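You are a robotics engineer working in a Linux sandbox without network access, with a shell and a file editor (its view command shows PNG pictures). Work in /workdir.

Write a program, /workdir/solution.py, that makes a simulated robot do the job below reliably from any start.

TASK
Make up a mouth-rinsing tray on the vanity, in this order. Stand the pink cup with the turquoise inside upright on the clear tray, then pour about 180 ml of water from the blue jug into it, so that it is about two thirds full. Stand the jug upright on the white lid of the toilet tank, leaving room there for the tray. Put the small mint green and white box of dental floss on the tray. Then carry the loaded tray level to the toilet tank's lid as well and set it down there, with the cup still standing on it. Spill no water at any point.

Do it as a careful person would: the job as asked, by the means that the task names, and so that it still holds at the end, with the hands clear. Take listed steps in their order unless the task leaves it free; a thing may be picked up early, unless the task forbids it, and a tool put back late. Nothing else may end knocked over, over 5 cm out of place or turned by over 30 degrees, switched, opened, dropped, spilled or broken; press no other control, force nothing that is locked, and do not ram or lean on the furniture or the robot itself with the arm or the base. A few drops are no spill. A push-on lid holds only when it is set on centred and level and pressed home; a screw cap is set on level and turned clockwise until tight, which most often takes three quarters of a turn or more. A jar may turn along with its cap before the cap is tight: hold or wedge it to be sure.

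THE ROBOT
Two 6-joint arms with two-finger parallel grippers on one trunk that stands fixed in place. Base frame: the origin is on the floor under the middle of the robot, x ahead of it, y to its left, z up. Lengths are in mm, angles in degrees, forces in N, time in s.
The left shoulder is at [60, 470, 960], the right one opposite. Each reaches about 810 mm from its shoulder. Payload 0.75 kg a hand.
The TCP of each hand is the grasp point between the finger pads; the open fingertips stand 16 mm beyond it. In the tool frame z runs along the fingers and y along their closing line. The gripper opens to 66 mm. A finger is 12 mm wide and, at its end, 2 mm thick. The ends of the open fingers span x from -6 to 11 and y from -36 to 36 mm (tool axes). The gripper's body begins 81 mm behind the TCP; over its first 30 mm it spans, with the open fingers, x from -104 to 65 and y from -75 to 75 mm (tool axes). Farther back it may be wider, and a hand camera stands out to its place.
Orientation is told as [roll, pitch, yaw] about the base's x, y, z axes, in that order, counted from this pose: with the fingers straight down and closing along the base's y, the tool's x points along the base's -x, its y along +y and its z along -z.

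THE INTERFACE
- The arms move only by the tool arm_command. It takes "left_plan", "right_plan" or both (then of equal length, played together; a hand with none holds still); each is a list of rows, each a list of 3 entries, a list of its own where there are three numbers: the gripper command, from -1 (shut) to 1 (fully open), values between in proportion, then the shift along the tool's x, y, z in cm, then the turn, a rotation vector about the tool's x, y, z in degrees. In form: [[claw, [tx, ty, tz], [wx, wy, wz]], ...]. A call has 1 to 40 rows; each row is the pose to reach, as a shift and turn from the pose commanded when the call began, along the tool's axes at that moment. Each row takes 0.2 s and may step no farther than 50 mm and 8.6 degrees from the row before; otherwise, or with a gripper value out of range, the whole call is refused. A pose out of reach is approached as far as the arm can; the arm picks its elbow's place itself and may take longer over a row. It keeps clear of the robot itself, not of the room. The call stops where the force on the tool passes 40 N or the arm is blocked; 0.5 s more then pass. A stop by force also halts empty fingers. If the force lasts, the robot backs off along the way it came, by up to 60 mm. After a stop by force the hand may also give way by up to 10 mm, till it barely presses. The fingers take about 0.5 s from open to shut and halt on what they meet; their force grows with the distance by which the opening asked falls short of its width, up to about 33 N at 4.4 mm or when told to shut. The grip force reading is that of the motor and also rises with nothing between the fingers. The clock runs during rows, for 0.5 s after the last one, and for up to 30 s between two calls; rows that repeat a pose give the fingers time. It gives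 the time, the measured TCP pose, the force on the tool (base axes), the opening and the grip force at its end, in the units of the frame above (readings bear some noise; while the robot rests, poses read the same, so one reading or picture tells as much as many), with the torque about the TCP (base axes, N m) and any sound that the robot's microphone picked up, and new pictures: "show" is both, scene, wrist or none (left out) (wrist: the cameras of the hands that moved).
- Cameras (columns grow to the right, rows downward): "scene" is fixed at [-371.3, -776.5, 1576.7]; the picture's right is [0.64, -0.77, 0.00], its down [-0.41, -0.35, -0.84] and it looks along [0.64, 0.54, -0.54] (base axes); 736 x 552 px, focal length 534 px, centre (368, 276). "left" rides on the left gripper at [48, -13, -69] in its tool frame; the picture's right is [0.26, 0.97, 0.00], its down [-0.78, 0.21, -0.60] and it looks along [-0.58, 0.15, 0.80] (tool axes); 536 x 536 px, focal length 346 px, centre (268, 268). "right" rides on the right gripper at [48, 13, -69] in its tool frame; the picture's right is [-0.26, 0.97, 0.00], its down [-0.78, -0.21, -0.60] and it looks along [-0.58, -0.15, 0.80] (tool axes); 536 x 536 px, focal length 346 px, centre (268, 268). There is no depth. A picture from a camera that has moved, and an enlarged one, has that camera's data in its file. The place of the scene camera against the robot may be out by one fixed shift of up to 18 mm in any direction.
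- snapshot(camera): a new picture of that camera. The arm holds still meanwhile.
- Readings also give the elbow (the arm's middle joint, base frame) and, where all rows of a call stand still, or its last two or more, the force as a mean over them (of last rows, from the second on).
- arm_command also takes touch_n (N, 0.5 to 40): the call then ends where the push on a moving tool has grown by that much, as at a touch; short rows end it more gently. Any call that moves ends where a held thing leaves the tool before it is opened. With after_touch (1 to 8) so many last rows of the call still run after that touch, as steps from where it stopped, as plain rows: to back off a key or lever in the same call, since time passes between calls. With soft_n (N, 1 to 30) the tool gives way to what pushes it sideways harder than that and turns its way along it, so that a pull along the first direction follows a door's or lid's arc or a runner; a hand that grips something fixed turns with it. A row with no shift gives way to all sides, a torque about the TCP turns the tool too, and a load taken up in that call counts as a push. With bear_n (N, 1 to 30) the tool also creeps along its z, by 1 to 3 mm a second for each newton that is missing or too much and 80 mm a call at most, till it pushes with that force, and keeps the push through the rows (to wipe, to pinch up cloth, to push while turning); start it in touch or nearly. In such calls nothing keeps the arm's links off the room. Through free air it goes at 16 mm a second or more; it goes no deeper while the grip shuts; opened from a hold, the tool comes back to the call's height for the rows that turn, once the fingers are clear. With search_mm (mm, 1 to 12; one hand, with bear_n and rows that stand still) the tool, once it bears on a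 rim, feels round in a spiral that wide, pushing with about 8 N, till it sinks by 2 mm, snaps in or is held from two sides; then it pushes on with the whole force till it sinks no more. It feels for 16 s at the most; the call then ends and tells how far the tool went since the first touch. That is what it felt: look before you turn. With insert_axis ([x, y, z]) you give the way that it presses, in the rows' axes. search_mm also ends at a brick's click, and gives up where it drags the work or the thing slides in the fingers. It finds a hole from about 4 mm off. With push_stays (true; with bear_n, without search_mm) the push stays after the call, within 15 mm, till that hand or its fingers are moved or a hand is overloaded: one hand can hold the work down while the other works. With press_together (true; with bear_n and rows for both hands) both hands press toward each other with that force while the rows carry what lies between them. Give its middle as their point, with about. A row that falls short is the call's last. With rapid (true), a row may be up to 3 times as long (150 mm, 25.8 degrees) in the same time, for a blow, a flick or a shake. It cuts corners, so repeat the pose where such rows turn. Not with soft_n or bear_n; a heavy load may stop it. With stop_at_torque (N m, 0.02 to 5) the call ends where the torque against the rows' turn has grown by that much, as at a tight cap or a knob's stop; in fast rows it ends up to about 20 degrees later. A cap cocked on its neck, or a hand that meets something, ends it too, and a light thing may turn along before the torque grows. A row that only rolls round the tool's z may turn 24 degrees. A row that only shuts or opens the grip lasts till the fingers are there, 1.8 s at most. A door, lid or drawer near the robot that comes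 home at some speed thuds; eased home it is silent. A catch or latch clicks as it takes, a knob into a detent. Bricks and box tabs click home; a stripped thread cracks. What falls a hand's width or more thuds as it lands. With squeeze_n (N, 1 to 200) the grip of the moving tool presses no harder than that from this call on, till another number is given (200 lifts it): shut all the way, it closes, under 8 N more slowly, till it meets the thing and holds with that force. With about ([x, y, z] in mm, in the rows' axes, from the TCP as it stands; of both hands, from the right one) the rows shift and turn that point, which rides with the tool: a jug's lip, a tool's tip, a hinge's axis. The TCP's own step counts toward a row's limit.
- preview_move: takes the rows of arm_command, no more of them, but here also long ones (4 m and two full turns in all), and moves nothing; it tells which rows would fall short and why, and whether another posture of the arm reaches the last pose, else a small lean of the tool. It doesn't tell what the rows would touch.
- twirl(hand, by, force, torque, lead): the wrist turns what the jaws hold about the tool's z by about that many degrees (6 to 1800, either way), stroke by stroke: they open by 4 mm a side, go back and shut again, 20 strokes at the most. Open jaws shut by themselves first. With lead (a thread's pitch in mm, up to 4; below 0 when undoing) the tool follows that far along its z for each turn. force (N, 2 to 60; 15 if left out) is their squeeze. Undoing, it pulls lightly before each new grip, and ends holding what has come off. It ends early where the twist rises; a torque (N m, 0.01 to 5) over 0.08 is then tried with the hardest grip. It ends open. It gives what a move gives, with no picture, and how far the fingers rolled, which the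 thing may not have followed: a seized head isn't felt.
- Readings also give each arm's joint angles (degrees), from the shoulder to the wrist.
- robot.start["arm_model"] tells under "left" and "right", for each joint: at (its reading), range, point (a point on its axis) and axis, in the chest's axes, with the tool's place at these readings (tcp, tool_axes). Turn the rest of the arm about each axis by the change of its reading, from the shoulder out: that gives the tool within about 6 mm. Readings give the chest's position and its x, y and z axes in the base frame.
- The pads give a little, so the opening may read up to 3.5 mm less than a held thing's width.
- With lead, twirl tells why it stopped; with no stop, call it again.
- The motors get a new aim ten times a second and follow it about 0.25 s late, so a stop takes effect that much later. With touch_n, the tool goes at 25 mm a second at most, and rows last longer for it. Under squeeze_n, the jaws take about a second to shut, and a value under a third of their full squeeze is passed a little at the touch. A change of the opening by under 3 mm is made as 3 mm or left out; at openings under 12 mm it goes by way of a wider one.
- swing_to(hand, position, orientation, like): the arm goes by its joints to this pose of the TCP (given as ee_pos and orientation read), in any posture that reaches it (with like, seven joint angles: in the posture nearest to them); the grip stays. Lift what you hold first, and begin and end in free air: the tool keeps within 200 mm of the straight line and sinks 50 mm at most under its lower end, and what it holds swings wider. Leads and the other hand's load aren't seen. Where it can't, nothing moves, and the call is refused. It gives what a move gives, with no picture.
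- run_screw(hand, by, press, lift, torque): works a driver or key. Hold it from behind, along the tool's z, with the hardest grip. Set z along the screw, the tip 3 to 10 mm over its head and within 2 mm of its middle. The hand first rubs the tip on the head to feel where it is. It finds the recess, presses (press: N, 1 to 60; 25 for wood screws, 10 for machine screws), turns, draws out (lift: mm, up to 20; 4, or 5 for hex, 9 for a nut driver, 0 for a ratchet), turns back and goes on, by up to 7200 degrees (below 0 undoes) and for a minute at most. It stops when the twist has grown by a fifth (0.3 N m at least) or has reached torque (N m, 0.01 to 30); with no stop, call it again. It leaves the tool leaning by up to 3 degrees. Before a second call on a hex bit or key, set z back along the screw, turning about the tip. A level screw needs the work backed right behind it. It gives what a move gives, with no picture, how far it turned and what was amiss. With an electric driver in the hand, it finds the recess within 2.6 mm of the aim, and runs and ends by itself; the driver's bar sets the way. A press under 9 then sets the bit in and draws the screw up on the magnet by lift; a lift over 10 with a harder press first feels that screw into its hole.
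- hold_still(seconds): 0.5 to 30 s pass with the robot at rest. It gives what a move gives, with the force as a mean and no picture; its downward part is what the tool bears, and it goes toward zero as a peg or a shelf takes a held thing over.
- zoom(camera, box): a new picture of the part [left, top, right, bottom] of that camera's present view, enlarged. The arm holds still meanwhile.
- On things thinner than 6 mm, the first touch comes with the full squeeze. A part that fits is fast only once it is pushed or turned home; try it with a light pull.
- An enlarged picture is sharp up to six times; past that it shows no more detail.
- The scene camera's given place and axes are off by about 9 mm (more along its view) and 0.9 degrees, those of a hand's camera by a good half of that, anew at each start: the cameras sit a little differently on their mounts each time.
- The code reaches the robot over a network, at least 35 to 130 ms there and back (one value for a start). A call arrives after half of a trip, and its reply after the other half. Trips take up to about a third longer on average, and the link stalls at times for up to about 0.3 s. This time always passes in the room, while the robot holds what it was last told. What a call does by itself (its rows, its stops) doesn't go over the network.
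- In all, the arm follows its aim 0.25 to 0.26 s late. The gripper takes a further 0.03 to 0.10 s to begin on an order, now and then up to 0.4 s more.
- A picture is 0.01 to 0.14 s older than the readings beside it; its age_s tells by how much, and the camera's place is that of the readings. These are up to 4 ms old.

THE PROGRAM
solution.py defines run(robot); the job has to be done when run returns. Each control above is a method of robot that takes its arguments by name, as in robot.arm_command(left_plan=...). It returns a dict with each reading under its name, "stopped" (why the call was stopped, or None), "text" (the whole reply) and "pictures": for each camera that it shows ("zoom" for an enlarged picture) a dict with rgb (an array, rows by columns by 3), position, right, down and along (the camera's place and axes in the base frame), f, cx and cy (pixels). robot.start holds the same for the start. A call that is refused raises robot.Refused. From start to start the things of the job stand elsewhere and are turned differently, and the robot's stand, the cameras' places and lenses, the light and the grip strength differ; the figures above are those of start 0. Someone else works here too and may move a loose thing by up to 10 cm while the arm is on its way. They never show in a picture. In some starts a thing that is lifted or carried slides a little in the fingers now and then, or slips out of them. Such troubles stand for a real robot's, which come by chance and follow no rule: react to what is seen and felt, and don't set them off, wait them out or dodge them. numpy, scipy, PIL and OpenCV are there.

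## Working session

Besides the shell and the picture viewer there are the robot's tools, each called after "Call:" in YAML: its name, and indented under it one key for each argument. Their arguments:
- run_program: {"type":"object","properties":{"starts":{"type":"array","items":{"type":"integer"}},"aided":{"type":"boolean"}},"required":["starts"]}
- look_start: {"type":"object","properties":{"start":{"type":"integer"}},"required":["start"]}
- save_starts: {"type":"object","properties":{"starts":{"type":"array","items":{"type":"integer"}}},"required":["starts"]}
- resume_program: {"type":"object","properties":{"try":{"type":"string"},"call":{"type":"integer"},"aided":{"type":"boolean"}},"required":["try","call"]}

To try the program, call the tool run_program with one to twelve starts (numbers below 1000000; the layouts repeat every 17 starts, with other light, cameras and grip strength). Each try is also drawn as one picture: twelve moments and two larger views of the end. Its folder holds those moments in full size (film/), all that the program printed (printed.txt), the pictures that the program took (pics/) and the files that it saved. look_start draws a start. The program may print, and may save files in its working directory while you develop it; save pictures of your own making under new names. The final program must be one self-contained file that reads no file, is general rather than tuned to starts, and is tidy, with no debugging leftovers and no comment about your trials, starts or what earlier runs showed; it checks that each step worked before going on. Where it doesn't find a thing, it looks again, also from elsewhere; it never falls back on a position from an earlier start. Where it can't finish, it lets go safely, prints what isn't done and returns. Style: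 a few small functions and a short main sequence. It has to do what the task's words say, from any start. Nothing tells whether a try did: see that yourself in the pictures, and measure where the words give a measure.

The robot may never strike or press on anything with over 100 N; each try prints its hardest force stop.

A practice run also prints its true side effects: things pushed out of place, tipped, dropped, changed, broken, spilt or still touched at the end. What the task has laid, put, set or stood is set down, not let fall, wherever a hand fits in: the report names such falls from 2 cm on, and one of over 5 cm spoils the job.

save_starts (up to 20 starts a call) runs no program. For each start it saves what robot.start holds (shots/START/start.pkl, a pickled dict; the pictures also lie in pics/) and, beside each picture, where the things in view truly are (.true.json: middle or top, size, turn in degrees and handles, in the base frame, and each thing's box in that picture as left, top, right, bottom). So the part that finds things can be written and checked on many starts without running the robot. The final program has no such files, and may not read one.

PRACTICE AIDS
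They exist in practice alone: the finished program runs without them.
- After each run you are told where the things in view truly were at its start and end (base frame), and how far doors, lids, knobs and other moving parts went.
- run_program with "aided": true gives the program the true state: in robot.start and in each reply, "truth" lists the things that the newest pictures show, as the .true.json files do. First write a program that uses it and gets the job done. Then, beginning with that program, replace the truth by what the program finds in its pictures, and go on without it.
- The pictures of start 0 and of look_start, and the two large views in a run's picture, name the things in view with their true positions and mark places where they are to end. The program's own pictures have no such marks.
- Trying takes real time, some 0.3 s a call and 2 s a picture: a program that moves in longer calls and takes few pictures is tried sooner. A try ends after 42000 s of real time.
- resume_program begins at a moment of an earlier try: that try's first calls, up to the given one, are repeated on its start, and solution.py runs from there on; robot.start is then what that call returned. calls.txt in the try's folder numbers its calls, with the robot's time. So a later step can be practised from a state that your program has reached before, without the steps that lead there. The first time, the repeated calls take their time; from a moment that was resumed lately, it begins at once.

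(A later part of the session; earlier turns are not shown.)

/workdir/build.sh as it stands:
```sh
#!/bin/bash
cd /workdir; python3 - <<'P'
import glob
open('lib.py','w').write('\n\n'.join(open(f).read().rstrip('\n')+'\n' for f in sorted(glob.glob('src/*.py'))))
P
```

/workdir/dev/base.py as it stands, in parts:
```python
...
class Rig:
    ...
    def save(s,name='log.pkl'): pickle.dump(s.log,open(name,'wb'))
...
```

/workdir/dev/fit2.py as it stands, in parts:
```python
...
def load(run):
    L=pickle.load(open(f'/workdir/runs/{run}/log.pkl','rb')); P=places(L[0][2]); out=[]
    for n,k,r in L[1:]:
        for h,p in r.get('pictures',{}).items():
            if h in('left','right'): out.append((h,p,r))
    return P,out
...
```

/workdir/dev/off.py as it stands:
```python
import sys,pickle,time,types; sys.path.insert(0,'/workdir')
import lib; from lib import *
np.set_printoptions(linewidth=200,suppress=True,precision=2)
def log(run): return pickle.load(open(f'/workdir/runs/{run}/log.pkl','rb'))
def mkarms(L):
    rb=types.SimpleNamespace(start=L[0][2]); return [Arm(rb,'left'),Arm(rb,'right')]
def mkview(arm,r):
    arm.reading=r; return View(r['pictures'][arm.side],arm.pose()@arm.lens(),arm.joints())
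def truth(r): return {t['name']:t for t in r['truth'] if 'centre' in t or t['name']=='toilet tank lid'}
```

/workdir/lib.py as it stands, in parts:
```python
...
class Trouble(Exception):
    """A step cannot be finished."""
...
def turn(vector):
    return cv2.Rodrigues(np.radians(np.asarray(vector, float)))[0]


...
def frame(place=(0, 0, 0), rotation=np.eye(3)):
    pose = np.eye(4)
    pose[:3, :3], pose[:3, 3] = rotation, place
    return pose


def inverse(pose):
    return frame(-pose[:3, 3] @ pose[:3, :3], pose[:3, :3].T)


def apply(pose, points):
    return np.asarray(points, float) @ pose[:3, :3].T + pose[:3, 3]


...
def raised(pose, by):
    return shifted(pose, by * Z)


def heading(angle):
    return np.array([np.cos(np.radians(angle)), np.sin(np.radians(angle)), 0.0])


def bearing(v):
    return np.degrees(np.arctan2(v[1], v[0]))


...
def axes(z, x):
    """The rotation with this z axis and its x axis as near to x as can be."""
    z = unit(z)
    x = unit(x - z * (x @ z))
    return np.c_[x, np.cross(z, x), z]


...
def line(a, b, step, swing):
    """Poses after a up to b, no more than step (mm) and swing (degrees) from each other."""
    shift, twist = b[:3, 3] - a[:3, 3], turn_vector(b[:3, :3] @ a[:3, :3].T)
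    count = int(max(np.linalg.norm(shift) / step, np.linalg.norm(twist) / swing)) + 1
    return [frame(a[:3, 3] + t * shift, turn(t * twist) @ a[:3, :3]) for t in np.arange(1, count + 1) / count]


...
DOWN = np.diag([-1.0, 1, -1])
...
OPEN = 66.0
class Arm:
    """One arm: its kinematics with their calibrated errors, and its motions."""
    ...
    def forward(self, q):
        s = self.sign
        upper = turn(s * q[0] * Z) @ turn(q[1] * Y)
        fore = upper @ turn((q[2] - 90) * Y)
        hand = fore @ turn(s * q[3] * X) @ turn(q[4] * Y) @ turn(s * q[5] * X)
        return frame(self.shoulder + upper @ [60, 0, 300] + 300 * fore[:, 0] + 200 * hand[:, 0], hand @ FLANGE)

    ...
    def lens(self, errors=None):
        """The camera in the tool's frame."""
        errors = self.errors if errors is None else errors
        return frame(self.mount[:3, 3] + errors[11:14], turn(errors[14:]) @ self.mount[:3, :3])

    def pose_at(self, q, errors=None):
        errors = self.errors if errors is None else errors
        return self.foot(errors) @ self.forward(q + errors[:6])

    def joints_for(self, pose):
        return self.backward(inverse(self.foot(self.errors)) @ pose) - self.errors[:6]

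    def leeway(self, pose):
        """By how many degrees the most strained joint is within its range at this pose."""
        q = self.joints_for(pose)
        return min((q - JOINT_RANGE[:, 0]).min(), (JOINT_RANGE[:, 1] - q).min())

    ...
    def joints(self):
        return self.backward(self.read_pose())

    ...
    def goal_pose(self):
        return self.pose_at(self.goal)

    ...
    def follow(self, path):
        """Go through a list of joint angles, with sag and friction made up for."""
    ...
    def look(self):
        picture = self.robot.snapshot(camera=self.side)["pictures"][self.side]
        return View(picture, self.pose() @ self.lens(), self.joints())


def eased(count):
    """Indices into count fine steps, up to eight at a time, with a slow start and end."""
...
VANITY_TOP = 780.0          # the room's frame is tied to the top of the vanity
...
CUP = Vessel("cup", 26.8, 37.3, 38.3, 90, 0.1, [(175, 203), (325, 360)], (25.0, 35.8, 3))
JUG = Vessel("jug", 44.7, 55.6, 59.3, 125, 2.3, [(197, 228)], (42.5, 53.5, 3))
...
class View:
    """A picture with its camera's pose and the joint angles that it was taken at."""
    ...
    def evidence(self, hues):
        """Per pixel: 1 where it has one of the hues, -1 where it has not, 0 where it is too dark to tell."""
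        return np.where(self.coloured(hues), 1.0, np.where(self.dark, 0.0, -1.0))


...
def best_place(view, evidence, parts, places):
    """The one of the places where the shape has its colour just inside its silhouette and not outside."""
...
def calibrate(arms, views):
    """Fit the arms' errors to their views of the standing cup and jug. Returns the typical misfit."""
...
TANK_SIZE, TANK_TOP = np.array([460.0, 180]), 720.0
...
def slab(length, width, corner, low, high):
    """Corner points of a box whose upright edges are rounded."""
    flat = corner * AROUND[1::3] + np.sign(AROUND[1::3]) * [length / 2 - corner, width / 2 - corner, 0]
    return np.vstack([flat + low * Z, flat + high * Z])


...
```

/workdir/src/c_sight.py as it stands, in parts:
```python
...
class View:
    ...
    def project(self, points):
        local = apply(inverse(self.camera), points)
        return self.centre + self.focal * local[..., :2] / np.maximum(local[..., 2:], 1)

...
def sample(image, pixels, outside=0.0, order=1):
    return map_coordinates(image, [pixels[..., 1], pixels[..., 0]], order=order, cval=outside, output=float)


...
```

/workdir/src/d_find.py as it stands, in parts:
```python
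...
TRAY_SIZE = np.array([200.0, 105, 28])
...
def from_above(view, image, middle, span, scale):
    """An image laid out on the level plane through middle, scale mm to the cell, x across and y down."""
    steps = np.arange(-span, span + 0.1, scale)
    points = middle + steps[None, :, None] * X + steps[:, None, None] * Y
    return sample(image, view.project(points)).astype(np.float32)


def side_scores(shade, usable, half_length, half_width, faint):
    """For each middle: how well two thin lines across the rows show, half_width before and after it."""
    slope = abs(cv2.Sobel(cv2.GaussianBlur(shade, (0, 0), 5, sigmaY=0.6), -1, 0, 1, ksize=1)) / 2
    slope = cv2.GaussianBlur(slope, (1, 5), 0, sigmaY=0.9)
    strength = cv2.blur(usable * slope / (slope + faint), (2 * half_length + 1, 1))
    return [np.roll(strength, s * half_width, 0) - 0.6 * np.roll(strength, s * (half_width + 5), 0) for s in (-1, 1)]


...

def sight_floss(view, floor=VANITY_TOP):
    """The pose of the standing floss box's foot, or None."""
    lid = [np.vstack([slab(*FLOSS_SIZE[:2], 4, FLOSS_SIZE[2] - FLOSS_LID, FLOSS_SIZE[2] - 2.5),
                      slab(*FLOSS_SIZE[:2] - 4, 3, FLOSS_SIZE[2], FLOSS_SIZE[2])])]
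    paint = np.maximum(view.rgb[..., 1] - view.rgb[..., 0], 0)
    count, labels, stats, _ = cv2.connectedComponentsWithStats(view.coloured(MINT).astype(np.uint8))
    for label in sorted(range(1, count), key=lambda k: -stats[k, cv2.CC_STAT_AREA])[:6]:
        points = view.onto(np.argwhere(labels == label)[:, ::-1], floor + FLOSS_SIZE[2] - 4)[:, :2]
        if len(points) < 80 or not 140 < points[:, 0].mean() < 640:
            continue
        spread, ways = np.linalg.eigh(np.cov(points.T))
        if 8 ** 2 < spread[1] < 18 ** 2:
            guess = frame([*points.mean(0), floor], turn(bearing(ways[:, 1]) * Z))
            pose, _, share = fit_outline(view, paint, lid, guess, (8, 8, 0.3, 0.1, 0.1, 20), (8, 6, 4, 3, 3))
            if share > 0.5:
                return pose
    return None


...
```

View /workdir/pics/m.png

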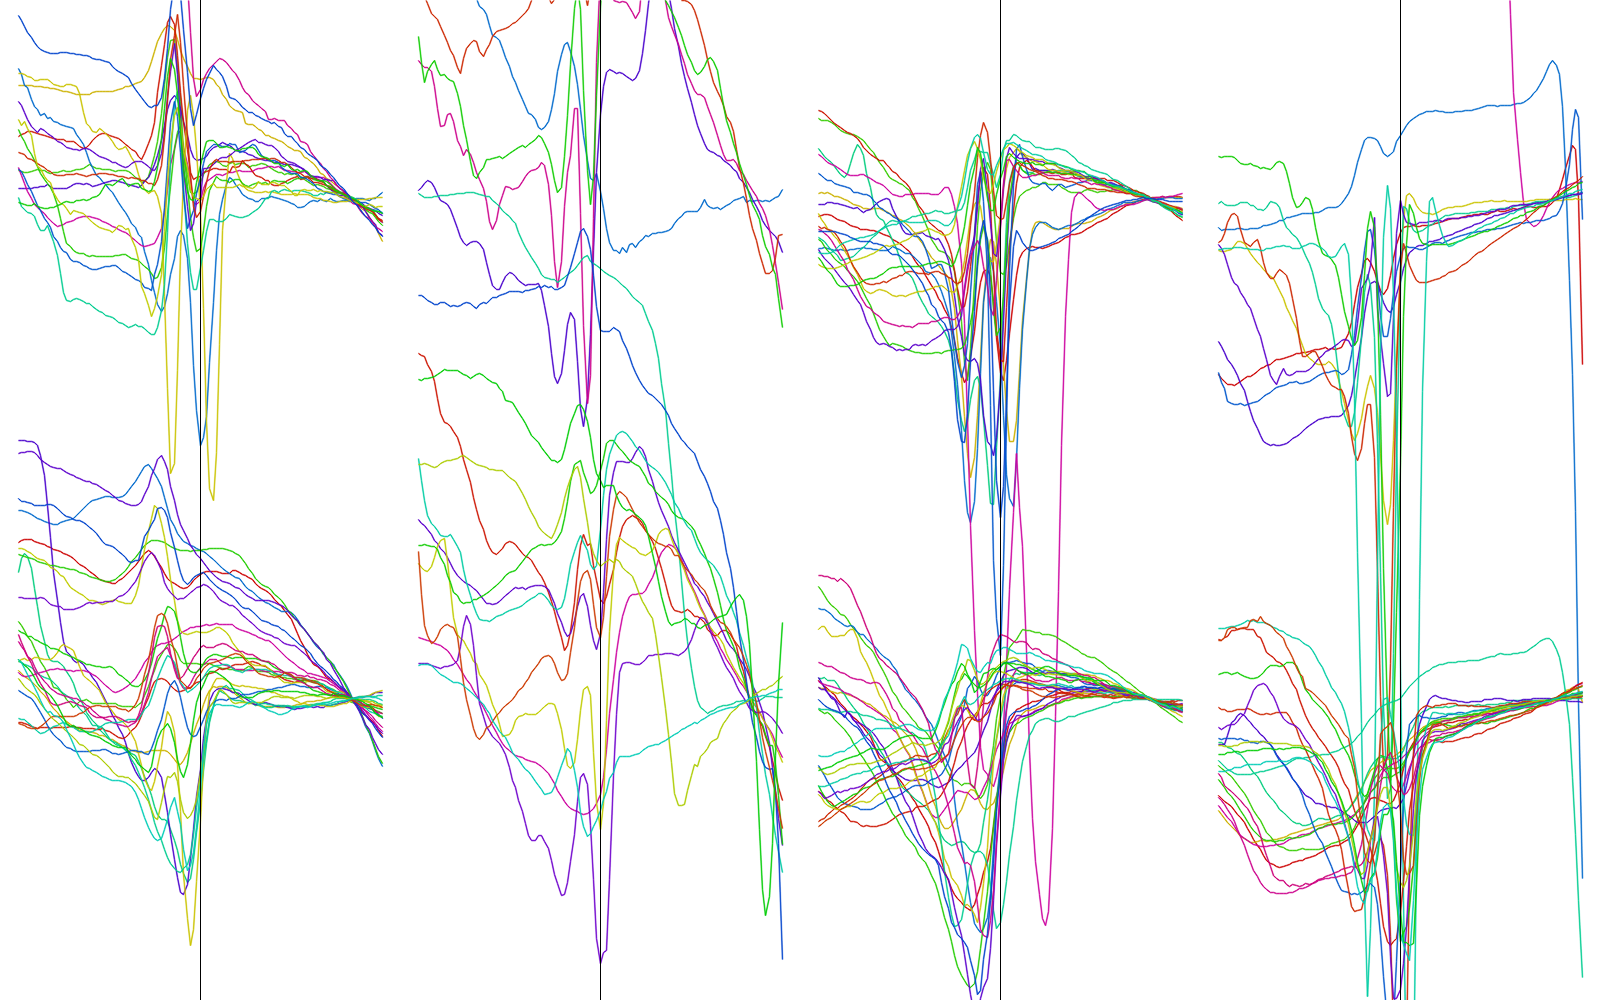

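```bash
cd /workdir; python3 - <<'E'
p='/workdir/src/d_find.py'; s=open(p).read()
a=s.index('def side_scores'); b=s.index('def sight_floss')
s=s[:a]+'''def ridges(shade):
    """How much each cell looks like a thin bright line along the rows between two darker ones."""
    shade = cv2.GaussianBlur(shade, (0, 0), 5, sigmaY=0.6)
    bulge = shade - (np.roll(shade, 2, 0) + np.roll(shade, -2, 0)) / 2
    bulge /= abs(bulge) + 0.004
    return (bulge - np.maximum(np.roll(bulge, 2, 0), np.roll(bulge, -2, 0))) / 2


def find_rectangle(views, cue, middle, size, span, yaws, scale):
    """The level rectangle near middle along whose four sides the cue is strongest: its pose and its score."""
    span = scale * round((span + np.hypot(*size) / 2) / scale + 10)
    layers = []
    for view in views:
        clear = cv2.erode((~view.dark & (view.hsv[..., 1] < 0.45)).astype(np.uint8), np.ones((5, 5)))
        shade = from_above(view, np.log(np.maximum(view.rgb.mean(2), 20)), middle, span, scale)
        layers.append((shade, cv2.erode(from_above(view, clear, middle, span, scale), np.ones((5, 5)))))
    count, best = len(layers[0][0]), (-np.inf,)
    half = np.round(np.asarray(size) / 2 / scale).astype(int)
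    for yaw in yaws:
        spin, sides = cv2.getRotationMatrix2D((count // 2, count // 2), yaw, 1), np.zeros((4, count, count), np.float32)
        for layer in layers:
            shade, usable = (cv2.warpAffine(image, spin, (count, count)) for image in layer)
            long = cv2.blur(usable * cue(shade), (2 * half[0] - 35, 1))
            short = cv2.blur(usable * cue(shade.T).T, (1, 2 * half[1] - 35))
            sides += [np.roll(long, half[1], 0), np.roll(long, -half[1], 0),
                      np.roll(short, half[0], 1), np.roll(short, -half[0], 1)]
        total = np.sqrt(np.maximum(sides / len(layers), 0) + 0.02).mean(0) ** 2
        row, column = np.unravel_index(total.argmax(), total.shape)
        if total[row, column] > best[0]:
            offset = (np.array([column, row, count // 2]) - count // 2) * scale
            best = total[row, column], frame(middle, turn(yaw * Z)) @ frame(offset)
    return best[1], best[0]


def sight_tray(views, near, span):
    """The pose of the tray's foot, or None."""
    size, middle = TRAY_SIZE[:2] - 3.3, np.array([*near[:2], VANITY_TOP + TRAY_SIZE[2]])
    rim, _ = find_rectangle(views, ridges, middle, size, span, np.arange(-90, 90, 1.5), 0.8)
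    rim, score = find_rectangle(views, ridges, rim[:3, 3], size, 0, bearing(rim[:, 0]) + np.arange(-1.5, 1.6, 0.3), 0.8)
    print('tray score', score)
    return raised(rim, -TRAY_SIZE[2]) if score > 0.0 else None


'''+s[b:]
open(p,'w').write(s)
E
./build.sh; cd dev; cat > t_find.py <<'E'
from off import *
for run in ('004_start1','004_start4'):
    L=log(run); arms=mkarms(L); E=pickle.load(open(f'/tmp/{run}_err.pkl','rb')); T=truth(L[0][2])
    for a,e in zip(arms,E):
        a.errors=e; V=[mkview(a,r) for n,k,r in L if a.side in r.get('pictures',{})]
        for vs in [[v] for v in V[1:7]]+[V[1:5],V[5:9]]:
            t=time.time(); P=sight_tray(vs,[330,30],130); t=time.time()-t; d=vs[0].camera[:3,3]-[330,0,808]
            print(a.side,len(vs),'el',np.degrees(np.arcsin(d[2]/np.linalg.norm(d))).round(),'tray',None if P is None else (P[:2,3],round(bearing(P[:,0]),1)),round(t,1))
E
python3 t_find.py 2>&1 | sed 's/np.float64//g' | paste -s -d' \n'
```

```text
tray score 0.21161023 left 1 el 35.0 tray (array([ 305.9, -182.8]), (-89.7)) 1.8
tray score 0.31765 left 1 el 66.0 tray (array([351.07,  84.98]), (-0.6)) 1.7
tray score 0.3245033 left 1 el 54.0 tray (array([326. , -15.6]), (0.6)) 1.6
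tray score 0.19911785 left 1 el 48.0 tray (array([ 307.92, -123.8 ]), (0.6)) 1.7
tray score 0.32602996 left 1 el 39.0 tray (array([348.4, -16.4]), (0.0)) 1.7
tray score 0.3826204 left 1 el 50.0 tray (array([326.8, -16.4]), (0.0)) 1.7
tray score 0.12214533 left 4 el 35.0 tray (array([502.15, 160.17]), (1.5)) 5.7
tray score 0.22763978 left 4 el 39.0 tray (array([345.2, -16.4]), (0.0)) 5.5
tray score 0.2850092 right 1 el 64.0 tray (array([304.4,  83.6]), (0.0)) 1.7
tray score 0.48388204 right 1 el 86.0 tray (array([326., -18.]), (0.0)) 1.7
tray score 0.32528144 right 1 el 37.0 tray (array([326.8, -15.6]), (0.0)) 1.6
tray score 0.29018754 right 1 el 73.0 tray (array([325.2, -16.4]), (0.3)) 1.6
tray score 0.3148929 right 1 el 79.0 tray (array([327.86,  83.7 ]), (0.3)) 1.7
tray score 0.26558015 right 1 el 83.0 tray (array([274.8, 171.6]), (-90.0)) 1.7
tray score 0.22515965 right 4 el 64.0 tray (array([326. , -18.8]), (0.0)) 5.7
tray score 0.20135652 right 4 el 79.0 tray (array([303.6, -18.8]), (0.0)) 5.4
tray score 0.23156942 left 1 el 42.0 tray (array([330.8,  33.2]), (0.0)) 1.6
tray score 0.17126939 left 1 el 45.0 tray (array([372.4 , -12.32]), (-90.6)) 1.6
tray score 0.15202482 left 1 el 43.0 tray (array([594.8, 160.4]), (-90.0)) 1.6
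tray score 0.13504778 left 1 el 44.0 tray (array([595.6, 158.8]), (-90.0)) 1.6
tray score 0.14979698 left 1 el 71.0 tray (array([592.37, 164.72]), (-90.0)) 1.7
tray score 0.11769388 left 1 el 81.0 tray (array([575.36, 300.58]), (-86.1)) 1.7
tray score 0.1207786 left 4 el 42.0 tray (array([594.8, 158.8]), (-90.0)) 5.4
tray score 0.118987024 left 4 el 71.0 tray (array([457.17, 167.12]), (-90.0)) 5.7
tray score 0.37966165 right 1 el 84.0 tray (array([333.17,  26.8 ]), (-0.6)) 1.6
tray score 0.15680712 right 1 el 72.0 tray (array([ 407.6, -102. ]), (-90.0)) 1.7
tray score 0.34124455 right 1 el 62.0 tray (array([329.21,  24.4 ]), (-0.9)) 1.7
tray score 0.23045924 right 1 el 77.0 tray (array([ 251.82, -144.  ]), (-89.4)) 1.7
tray score 0.13896418 right 1 el 80.0 tray (array([ 346.8 , -121.85]), (-90.3)) 1.7
tray score 0.19433008 right 1 el 70.0 tray (array([354.12, 162.38]), (-0.6)) 1.7
tray score 0.14614342 right 4 el 84.0 tray (array([499.6, 294. ]), (0.0)) 5.7
tray score 0.1060278 right 4 el 80.0 tray (array([ 368.19, -163.15]), (-90.3)) 5.8
```

```bash
cd /workdir/dev; cat > t_tint.py <<'E'
from off import *
tiles=[]
for run in ('004_start1','004_start4'):
    L=log(run); arms=mkarms(L); E=pickle.load(open(f'/tmp/{run}_err.pkl','rb')); a=arms[1]; a.errors=E[1]
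    V=[mkview(a,r) for n,k,r in L if a.side in r.get('pictures',{})]
    for v in [V[i] for i in (2,4,9,11)]:
        l=np.log(v.rgb.clip(10))
        for im in (128+(cv2.GaussianBlur(l[...,1]-l[...,0],(0,0),1.2))*3000,):
            tiles.append(from_above(v,im,np.array([330,30,808.]),200,1).clip(0,255).astype(np.uint8)[::-1])
    for v in [V[i] for i in (2,4,9,11)]:
        tiles.append(from_above(v,v.rgb.mean(2),np.array([330,30,808.]),200,1).clip(0,255).astype(np.uint8)[::-1])
    # table edge: dark/bright transition along x
    for z in(820,835,850,880):
        o=[]
        for v in V:
            xs=np.arange(60,230,1.); P=np.c_[xs,0*xs-20,0*xs+z]; g=sample(v.rgb.mean(2),v.project(P),outside=-1)
            if (g>=0).sum()>100 and g[g>=0][:5].max()<90:
                i=np.argmax(abs(np.diff(cv2.GaussianBlur(np.log(g.clip(5))[None],(0,0),1)[0]))*(g[:-1]>0)*(np.roll(g,4)[:-1]>0)*(np.roll(g,-4)[:-1]>0)); o.append((int(v.camera[0,3]),int(xs[i])))
        print(run,z,sorted(o))
cv2.imwrite('/workdir/pics/m.png',np.vstack([np.hstack(tiles[k:k+4]) for k in range(0,len(tiles),4)]))
E
python3 t_tint.py
```

```text
004_start1 820 [(330, 191), (414, 202), (479, 225), (484, 227), (485, 222), (486, 94), (497, 156), (499, 219), (521, 151), (536, 144)]
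004_start1 835 [(330, 197), (414, 211), (479, 173), (484, 103), (485, 173), (486, 114), (497, 172), (499, 173), (521, 172), (536, 174)]
004_start1 850 [(330, 203), (414, 220), (479, 195), (484, 124), (485, 193), (486, 133), (497, 190), (499, 191), (521, 194), (536, 202)]
004_start1 880 [(362, 204), (414, 206), (479, 214), (484, 164), (485, 213), (486, 171), (497, 224), (499, 227), (521, 108), (536, 180)]
004_start4 820 [(274, 195), (429, 220), (452, 166), (504, 164)]
004_start4 835 [(274, 200), (429, 181), (504, 181)]
004_start4 850 [(274, 205), (429, 198), (504, 198)]
004_start4 880 [(504, 226)]
```

View /workdir/pics/m.png

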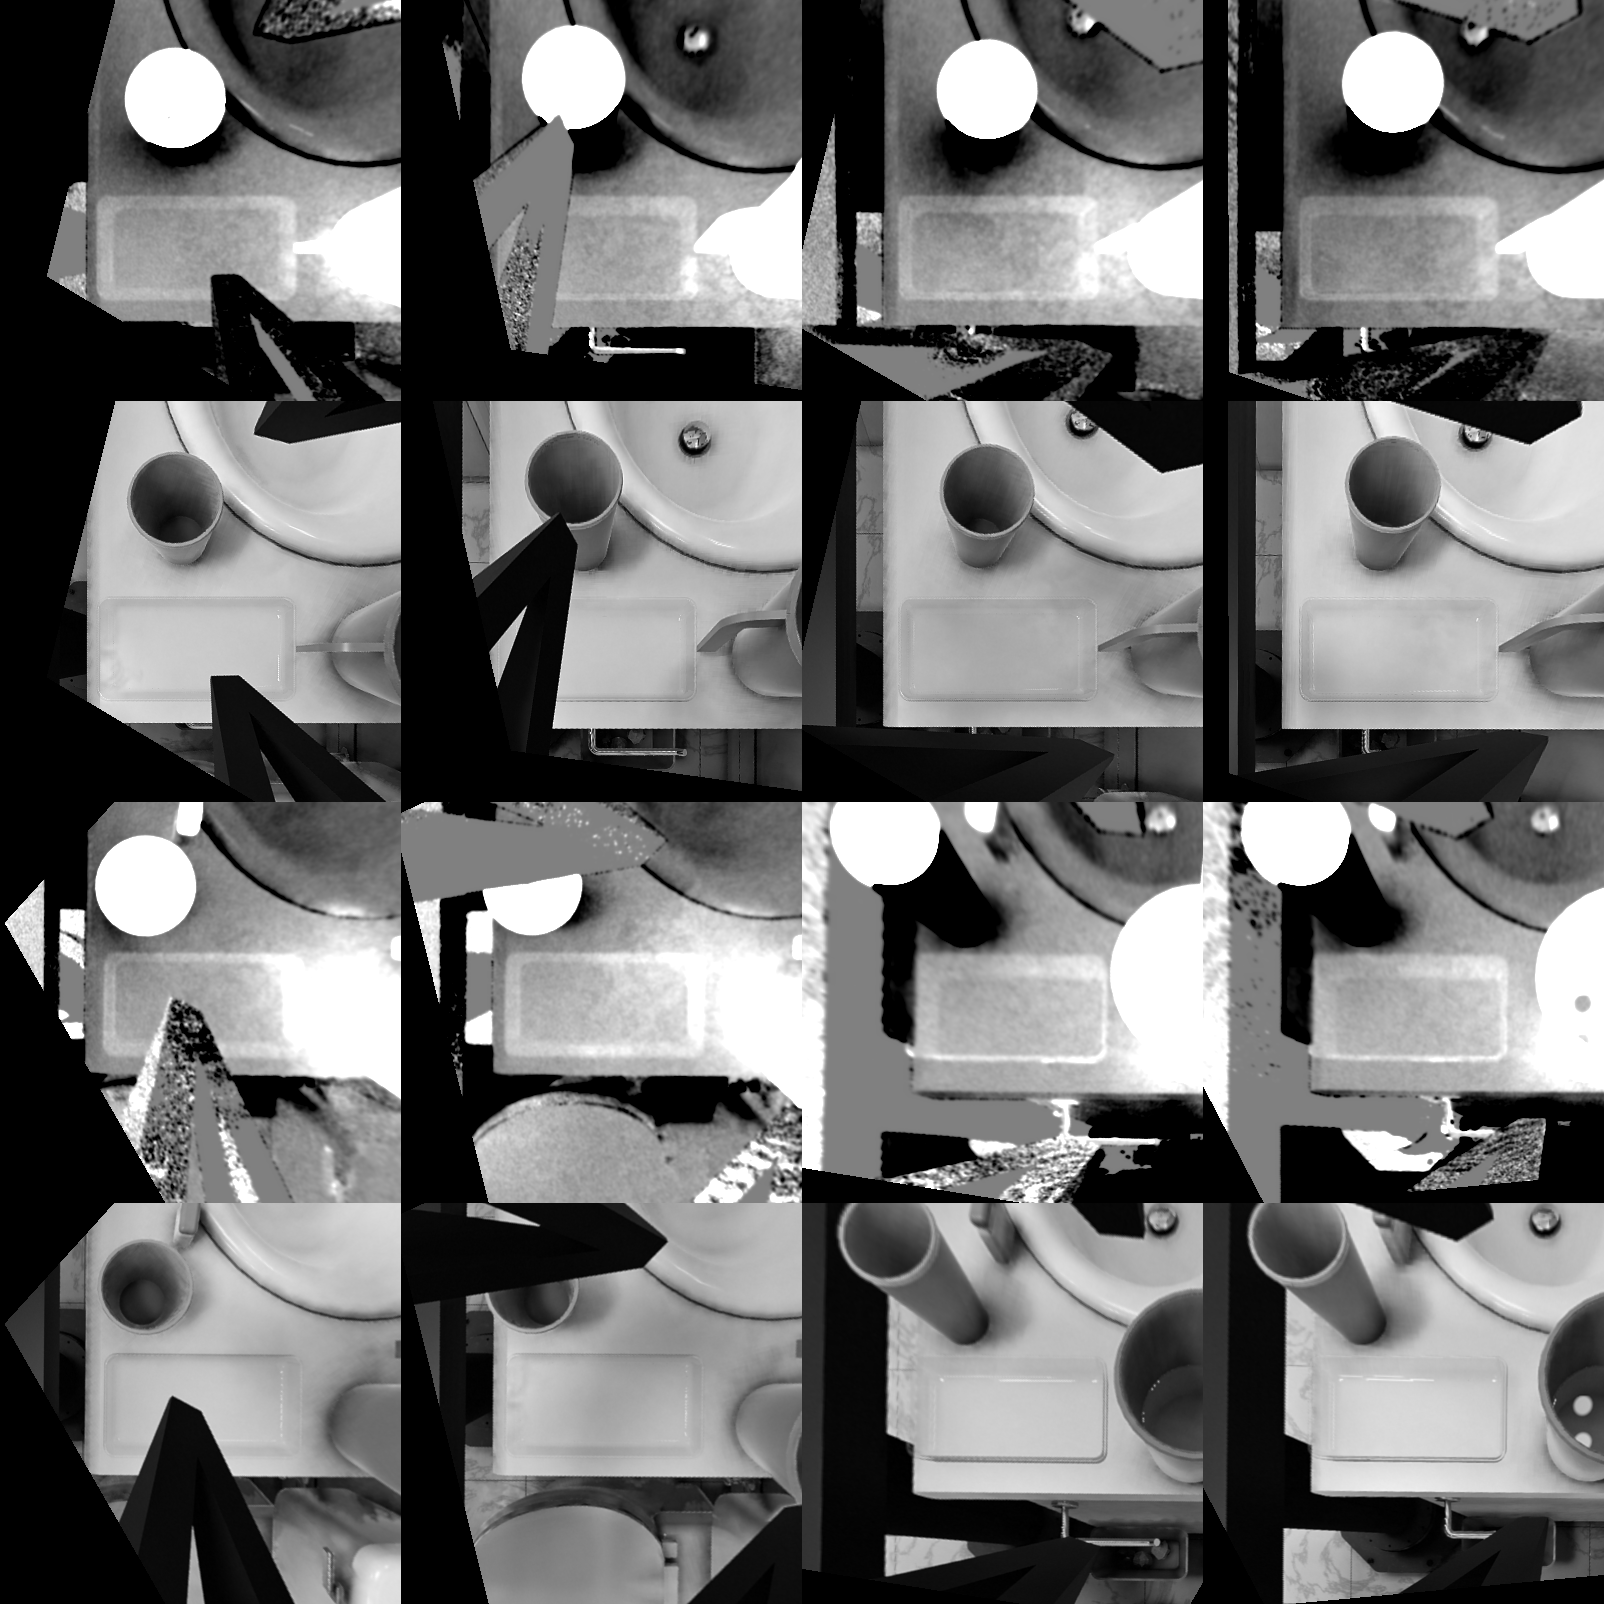

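```bash
cd /workdir; python3 - <<'E'
p='/workdir/src/d_find.py'; s=open(p).read()
a=s.index('def ridges'); b=s.index('def sight_floss')
s=s[:a]+'''def find_rectangle(layers, middle, size, yaws, scale, contrast):
    """The rectangle that stands out by the contrast from what is around it, on all four sides.

    layers: pairs of an image and its usable part, both laid out around middle. Returns a pose and a score.
    """
    count, best = len(layers[0][0]), (-np.inf,)
    half = np.round(np.asarray(size) / 2 / scale).astype(int)
    for yaw in yaws:
        spin, sides = cv2.getRotationMatrix2D((count // 2, count // 2), yaw, 1), np.zeros((4, count, count), np.float32)
        for layer, k in itertools.product(layers, range(4)):
            image, usable = (np.rot90(cv2.warpAffine(a, spin, (count, count)), k).copy() for a in layer)
            image = cv2.GaussianBlur(image, (0, 0), 4, sigmaY=1.2)
            step = (np.roll(image, -2, 0) - np.roll(image, 2, 0)) / contrast
            side = cv2.blur(usable * step / np.hypot(step, 1), (int(half[k % 2] * 0.8) * 2 + 1, 1))
            sides[k] += np.rot90(np.roll(side, half[1 - k % 2], 0), -k)
        total = np.sqrt(np.maximum(sides / len(layers), 0) + 0.01).mean(0) ** 2
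        row, column = np.unravel_index(total.argmax(), total.shape)
        if total[row, column] > best[0]:
            offset = (np.array([column, row, count // 2]) - count // 2) * scale
            best = total[row, column], frame(middle, turn(yaw * Z)) @ frame(offset)
    return best[1], best[0]


def tint_layer(view, middle, span, scale):
    """How greenish the pale parts of a view are: the clear tray shows by its tint."""
    pale = ((view.hsv[..., 2] > 100) & (view.hsv[..., 1] < 0.25)).astype(np.float32)
    tint = np.log(view.rgb[..., 1].clip(20) / view.rgb[..., 0].clip(20)).clip(-0.1, 0.1)
    return (from_above(view, tint, middle, span, scale),
            cv2.erode(from_above(view, pale, middle, span, scale), np.ones((7, 7))))


def sight_tray(views, near, span):
    """The pose of the tray's foot, or None."""
    rim, yaws = frame([*near[:2], VANITY_TOP + TRAY_SIZE[2]]), np.arange(-90, 90, 2.0)
    for reach, scale in ((span + 130, 2.0), (120, 0.8)):
        layers = [tint_layer(view, rim[:3, 3], reach, scale) for view in views]
        rim, score = find_rectangle(layers, rim[:3, 3], TRAY_SIZE[:2], yaws, scale, 0.015)
        yaws = bearing(rim[:, 0]) + np.arange(-2, 2.1, 0.4)
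        print('tray score', score)
    return raised(rim, -TRAY_SIZE[2]) if score > 0.0 else None


'''+s[b:]
s=s.replace("steps = np.arange(-span, span + 0.1, scale)","steps = scale * np.arange(-round(span / scale), round(span / scale) + 1)")
open(p,'w').write(s)
E
./build.sh; cd dev; python3 t_find.py 2>&1 | sed 's/np.float64//g' | paste -s -d'  \n'
```

```text
tray score 0.3169728 tray score 0.24433444 left 1 el 35.0 tray (array([347.73,  -6.14]), (8.0)) 0.6
tray score 0.38039967 tray score 0.3778336 left 1 el 66.0 tray (array([324.8, -16.8]), (0.0)) 0.6
tray score 0.38536942 tray score 0.33628246 left 1 el 54.0 tray (array([324.8, -17.6]), (0.0)) 0.6
tray score 0.34894526 tray score 0.30316547 left 1 el 48.0 tray (array([347.15, -14.38]), (1.6)) 0.6
tray score 0.42232758 tray score 0.3762055 left 1 el 39.0 tray (array([327.74, -12.17]), (2.4)) 0.6
tray score 0.42674714 tray score 0.44671154 left 1 el 50.0 tray (array([347.2, -17.2]), (0.0)) 0.6
tray score 0.31281283 tray score 0.28895497 left 4 el 35.0 tray (array([325.54, -16.58]), (0.0)) 2.5
tray score 0.38341644 tray score 0.38353243 left 4 el 39.0 tray (array([326.4, -16.8]), (0.0)) 2.5
tray score 0.38276914 tray score 0.3681934 right 1 el 64.0 tray (array([284.75, 262.41]), (-88.0)) 0.6
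tray score 0.51639336 tray score 0.48428422 right 1 el 86.0 tray (array([326., -18.]), (0.0)) 0.6
tray score 0.3950527 tray score 0.3776857 right 1 el 37.0 tray (array([327.01, -29.97]), (-2.0)) 0.6
tray score 0.26303387 tray score 0.29466167 right 1 el 73.0 tray (array([414.4,  30. ]), (-90.0)) 0.6
tray score 0.6061696 tray score 0.5591323 right 1 el 79.0 tray (array([325.2, -18. ]), (0.0)) 0.6
tray score 0.22627726 tray score 0.2961135 right 1 el 83.0 tray (array([346., -18.]), (0.0)) 0.6
tray score 0.32466763 tray score 0.3434593 right 4 el 64.0 tray (array([326., -18.]), (0.0)) 2.4
tray score 0.3884709 tray score 0.38966826 right 4 el 79.0 tray (array([326., -18.]), (0.0)) 2.4
tray score 0.4157429 tray score 0.3255246 left 1 el 42.0 tray (array([353.54,  31.57]), (0.8)) 0.6
tray score 0.29784453 tray score 0.17879911 left 1 el 45.0 tray (array([294.66, 275.97]), (-92.0)) 0.6
tray score 0.42196727 tray score 0.3786807 left 1 el 43.0 tray (array([333.21,  32.39]), (0.4)) 0.6
tray score 0.43735752 tray score 0.35844147 left 1 el 44.0 tray (array([332.8,  30.4]), (0.0)) 0.6
tray score 0.567355 tray score 0.46395397 left 1 el 71.0 tray (array([333.19,  27.21]), (-0.8)) 0.6
tray score 0.6380203 tray score 0.5180522 left 1 el 81.0 tray (array([333.19,  27.21]), (-0.8)) 0.6
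tray score 0.37329674 tray score 0.31912082 left 4 el 42.0 tray (array([333.93,  30.54]), (0.0)) 2.4
tray score 0.51444584 tray score 0.46864384 left 4 el 71.0 tray (array([333.99,  27.2 ]), (-0.4)) 2.4
tray score 0.55233145 tray score 0.4999194 right 1 el 84.0 tray (array([334.01,  26.8 ]), (-0.8)) 0.6
tray score 0.51597565 tray score 0.44245774 right 1 el 72.0 tray (array([332. ,  27.2]), (0.0)) 0.6
tray score 0.67984825 tray score 0.5765517 right 1 el 62.0 tray (array([332.01,  23.6 ]), (-0.4)) 0.6
tray score 0.6781475 tray score 0.575851 right 1 el 77.0 tray (array([333.19,  27.21]), (-0.4)) 0.6
tray score 0.26330093 tray score 0.31301636 right 1 el 80.0 tray (array([351.21,  26.53]), (-0.8)) 0.6
tray score 0.34797147 tray score 0.31318825 right 1 el 70.0 tray (array([333.6,  26.8]), (0.0)) 0.6
tray score 0.55172545 tray score 0.4965264 right 4 el 84.0 tray (array([332.81,  26.79]), (-0.8)) 2.5
tray score 0.45539185 tray score 0.40368173 right 4 el 80.0 tray (array([333.6 ,  25.99]), (-0.4)) 2.4
```

```bash
cd /workdir/dev; python3 - <<'E'
from off import *
L=log('004_start1'); arms=mkarms(L); E=pickle.load(open('/tmp/004_start1_err.pkl','rb'))
a=arms[1]; Ln=a.lens(E[1])
def on(px,y):
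    d=Ln[:3,:3]@np.r_[(np.array(px)-267.5)/346.2,1]; return Ln[:3,3]+d*(y-Ln[1,3])/d[1]
for px in [(372,160),(373,196),(450,351),(535,523),(402,217),(535,170),(535,235)]: print(px,on(px,33.7))
for px in [(123,221),(140,252),(68,534),(104,282),(0,281),(0,315)]: print(px,on(px,-33.7))
E
cd ..; python3 -c "
from PIL import Image
a=Image.open('shots/9/pics/000_scene.png').crop((200,0,360,160)).resize((640,640),Image.LANCZOS).point(lambda v:255*(v/255)**.5)
b=Image.open('shots/0/pics/000_scene.png').crop((210,80,340,210)).resize((640,640),Image.LANCZOS).point(lambda v:255*(v/255)**.5)
c=Image.open('shots/4/pics/000_scene.png').crop((350,90,530,270)).resize((640,640),Image.LANCZOS).point(lambda v:255*(v/255)**.5)
M=Image.new('RGB',(1920,640)); [M.paste(x,(640*i,0)) for i,x in enumerate((a,b,c))]; M.save('pics/m.png')"
```

```text
(372, 160) [ 8.14 33.7  16.84]
(373, 196) [-2.77 33.7  19.15]
(450, 351) [ -6.01  33.7  -30.56]
(535, 523) [ -7.59  33.7  -52.88]
(402, 217) [ 5.22 33.7  -6.77]
(535, 170) [ 28.6   33.7  -41.22]
(535, 235) [ 23.72  33.7  -42.8 ]
(123, 221) [  7.74 -33.7   17.13]
(140, 252) [ -2.61 -33.7   16.75]
(68, 534) [-17.46 -33.7  -46.78]
(104, 282) [  2.69 -33.7   -3.38]
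(0, 281) [ 19.85 -33.7  -23.54]
(0, 315) [ 16.18 -33.7  -27.63]
```

View /workdir/pics/m.png

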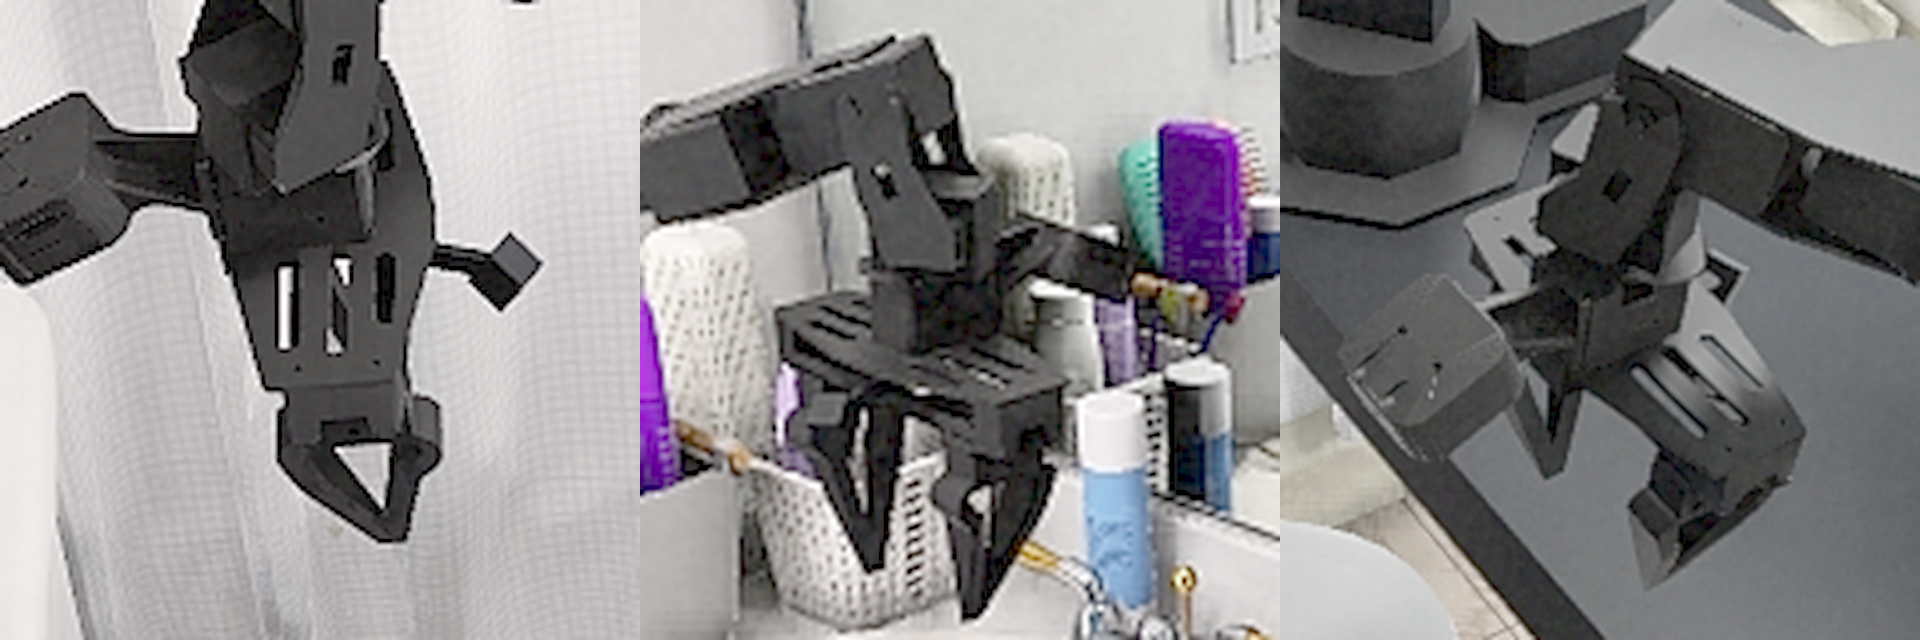

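```bash
cd /workdir; cat > src/e_plan.py <<'E'
# ---------------------------------------------------------------- keeping clear

class Room:
    """What the hands must keep clear of, as upright prisms with rounded corners."""

    def __init__(self):
        self.solids = {}
        self.put("stand", frame([-200, 0, 0]), 835, (378, 640))
        self.put("vanity", frame([500, 340, 0]), VANITY_TOP + 12, (320, 490))
        self.put("tank", frame([700, -470, 0]), TANK_TOP, (130, 270))
        self.put("wall", frame([975, 0, 0]), 3000, (200, 2000))
        self.put("bottles", frame([800, 320, 0]), 995, (190, 490))

    def put(self, name, pose, height, half=(0, 0), radius=0.0):
        self.solids[name] = inverse(pose), height, np.array(half), radius

    def stand(self, vessel, pose):
        self.put(vessel.name, pose, vessel.height, radius=vessel.rim)
        if vessel is JUG:
            self.put("handle", pose @ frame([75, 0, 0]), vessel.height, (22, 3))

    def clearance(self, points, ignore=()):
        gaps = []
        for name, (back, height, half, radius) in self.solids.items():
            if name not in ignore:
                local = apply(back, points)
                beyond = abs(local[:, :2]) - half
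                sideways = np.linalg.norm(np.maximum(beyond, 0), axis=1) + np.minimum(beyond.max(1), 0) - radius
                gaps.append(np.maximum(sideways, local[:, 2] - height).min())
        return min(gaps)


def finger_points(opening, depths=range(0, 76, 15)):
    return np.array([[2.5 + a * (5.5 + 0.33 * d), b * (opening / 2 + out), 17 - d] for d in depths
                     for a in (-1, 0, 1) for b in (-1, 1) for out in (0.08 * d, 2 + 0.33 * d)])


HAND_BODY = np.array([*itertools.product((-35, 0, 35), range(-75, 76, 25), (-81, -110)),
                      *itertools.product((-104, -70), (-28, 0, 28), (-81, -140)),
                      *itertools.product((40, 65), (-22, 0, 22), (-62, -85)),
                      *itertools.product((-40, 40), (-40, 40), (-160, -230))], float)


def hand_points(pose, opening=OPEN):
    return apply(pose, np.vstack([finger_points(opening), HAND_BODY]))


def joint_path(arm, start, end):
    """Joint angles on a straight line from start to end, in rows of a moderate pace."""
    probe = [arm.forward(start + t * (end - start)) for t in np.linspace(0, 1, 12)]
    count = 12 * max(len(line(a, b, 4, 0.8)) for a, b in zip(probe, probe[1:]))
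    return [start + (end - start) * (i + 1) / count for i in eased(count)]


def travel(arm, room, pose):
    """Take the empty hand to a pose through free air, by a higher way where the direct one is not clear."""
    here = arm.goal_pose()
    need = min(25, *(room.clearance(hand_points(p, arm.opening)) - 2 for p in (here, pose)))
    home = np.array([arm.sign * bearing(pose[:3, 3] + here[:3, 3] - 2 * arm.shoulder), -12, 85, 0, 95, 0])
    ways = [[]] + [[arm.joints_for(raised(p, rise)) for p in ends] for rise in (50, 110) for ends in
                   ([here], [pose], [here, pose]) if all(arm.leeway(raised(p, rise)) > 0 for p in ends)]
    for way in ways + [[home]] + [w[:1] + [home] + w[1:] for w in ways[1:]]:
        stops = [arm.goal, *way, arm.joints_for(pose)]
        path = [q for a, b in zip(stops, stops[1:]) for q in joint_path(arm, a, b)]
        if all(room.clearance(hand_points(arm.pose_at(q), arm.opening)) >= need for q in path):
            return arm.follow(path)
    raise Trouble(f"no clear way for the {arm.side} arm")


def park(arm, room):
    travel(arm, room, frame([300, -430 * arm.sign, 1080], DOWN))


def in_sight(arm, pose, points):
    """The share of the points that the hand's camera has in its picture and not behind a finger."""
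    eye, local = arm.lens()[:3, 3], apply(inverse(pose), points)
    seen = apply(inverse(arm.lens()), local)
    share = (np.copysign(OPEN / 2, local[:, 1] - eye[1]) - eye[1]) / (local[:, 1] - eye[1] + 1e-9)
    passes = eye + share[:, None] * (local - eye)
    hidden = (passes[:, 2] < 22) & (passes[:, 0] < 14 + 0.6 * (17 - passes[:, 2]))
    return np.mean((abs(seen[:, :2]).max(1) < 0.73 * seen[:, 2]) & ~hidden)


def outlooks(arm, room, target, bearings, elevations, distances):
    """Free poses within reach that have the target in the open part of the hand camera's picture."""
    lens = arm.lens()
    gaze = axes(lens[:3, :3] @ [0, -0.3, 1], X)
    for b, e, distance in itertools.product(bearings, elevations, distances):
        away = np.cos(np.radians(e)) * heading(b) + np.sin(np.radians(e)) * Z
        for roll in range(0, 360, 20):
            rotation = axes(-away, heading(b + 90)) @ turn(roll * Z) @ gaze.T
            pose = frame(target + distance * away - rotation @ lens[:3, 3], rotation)
            if arm.leeway(pose) > 6 and abs(arm.joints_for(pose)[3]) < 110 and room.clearance(hand_points(pose)) > 35:
                yield pose


def look_at(arm, room, points, bearings, elevations, distances):
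    """A picture from the outlook that shows most of the points and is least far to go."""
    def merit(pose):
        return in_sight(arm, pose, points) - np.linalg.norm(arm.joints_for(pose) - arm.goal) / 1500

    poses = list(outlooks(arm, room, points.mean(0), bearings, elevations, distances))
    if not poses:
        raise Trouble(f"no outlook for the {arm.side} arm")
    travel(arm, room, max(poses, key=merit))
    return arm.look()


def survey(arm, room, points, count=6):
    """Pictures of the points from postures that differ as much as can be."""
    poses = [p for p in outlooks(arm, room, points.mean(0), range(0, 360, 30), (45, 60, 75, 88), (250, 330))
             if abs(arm.joints_for(p)[3]) < 80 and abs(arm.joints_for(p)[5]) < 120]
    poses = sorted(poses, key=lambda p: -in_sight(arm, p, points))[:max(40, len(poses) // 3)]
    postures = np.array([arm.joints_for(p) for p in poses]) * [1, 1.5, 1, 1, 1.5, 0.4]
    chosen = [int(np.argmin(abs(postures[:, 3])))]
    while len(chosen) < count:
        chosen.append(int(np.linalg.norm(postures[:, None] - postures[chosen], axis=2).min(1).argmax()))
    views = []
    while chosen:
        nearest = min(chosen, key=lambda i: abs(arm.joints_for(poses[i]) - arm.goal).max())
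        chosen.remove(nearest)
        travel(arm, room, poses[nearest])
        views.append(arm.look())
    return views
E
./build.sh; cat > dev/rec.py <<'E'
import pickle,sys,numpy as np
np.set_printoptions(linewidth=200,suppress=True,precision=1)
class Rec:
    def __init__(s,robot):
        s.r=robot; s.start=robot.start; s.Refused=robot.Refused; s.log=[('start',{},robot.start)]; s.last=robot.start; s.extra={}
    def __getattr__(s,name):
        def f(**k):
            if name=='arm_command' and 'show' not in k: pass
            r=getattr(s.r,name)(**k); s.log.append((name,k,r))
            if r.get('stopped'): print('STOP',r['stopped'])
            if 'clock' in r: s.last=r
            return r
        return f
    def n(s): return len(s.log)-1
    def save(s): pickle.dump(s.log,open('log.pkl','wb')); pickle.dump(s.extra,open('extra.pkl','wb'))
def truth(r): return {t['name']:t for t in r['truth'] if 'centre' in t or t['name']=='toilet tank lid'}
E
cat > solution.py <<'E'
import sys,time
sys.path[:0]=['/workdir','/workdir/dev']
from lib import *
from rec import *
def run(robot):
    rb=Rec(robot); left,right=arms=[Arm(rb,'left'),Arm(rb,'right')]; room=Room()
    try:
        v=View(robot.start['pictures']['left'],left.pose()@left.lens())
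        places = np.array([[x, y, VANITY_TOP] for x in range(150, 720, 5) for y in range(-220, 520, 5)])
        P=[best_place(v,v.evidence(k.hues),k.parts,places) for k in(CUP,JUG)]; print(P)
        for k,p in zip((CUP,JUG),P): room.put(k.name,frame(p),k.height,radius=k.rim+50)
        pts=np.vstack([np.vstack(k.parts)[::9]+p for k,p in zip((CUP,JUG),P)])
        views={}
        for a,o in((left,right),(right,left)):
            park(o,room); views[a.side]=survey(a,room,pts)
            print([v.joints.round().tolist() for v in views[a.side]])
        print('misfit',calibrate(arms,views)); rb.extra['errors']=[a.errors for a in arms]; print(*rb.extra['errors'],sep='\n')
        tray=sight_tray(views['right']+views['left'],[330,30],130); print(tray[:3,3],bearing(tray[:,0]))
        rim=apply(tray,slab(200,105,12,28,28))
        for b,e,d in(([-90],[70],[230,260]),(range(0,360,45),[88],[230,260])):
            v=look_at(right,room,rim,b,e,d); t=sight_tray([v],tray[:3,3],40); print(rb.n(),t[:3,3],bearing(t[:,0]))
        tank=apply(frame([700,-470,720],turn(90*Z)),slab(500,220,12,0,0))
        for b,e,d in(([180],[60],[450]),([180],[75],[400,450]),([135],[55],[450]),([225],[55],[450])):
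            look_at(right,room,tank,b,e,d)
    finally:
        rb.save()
E
```

```text
(no output)
```

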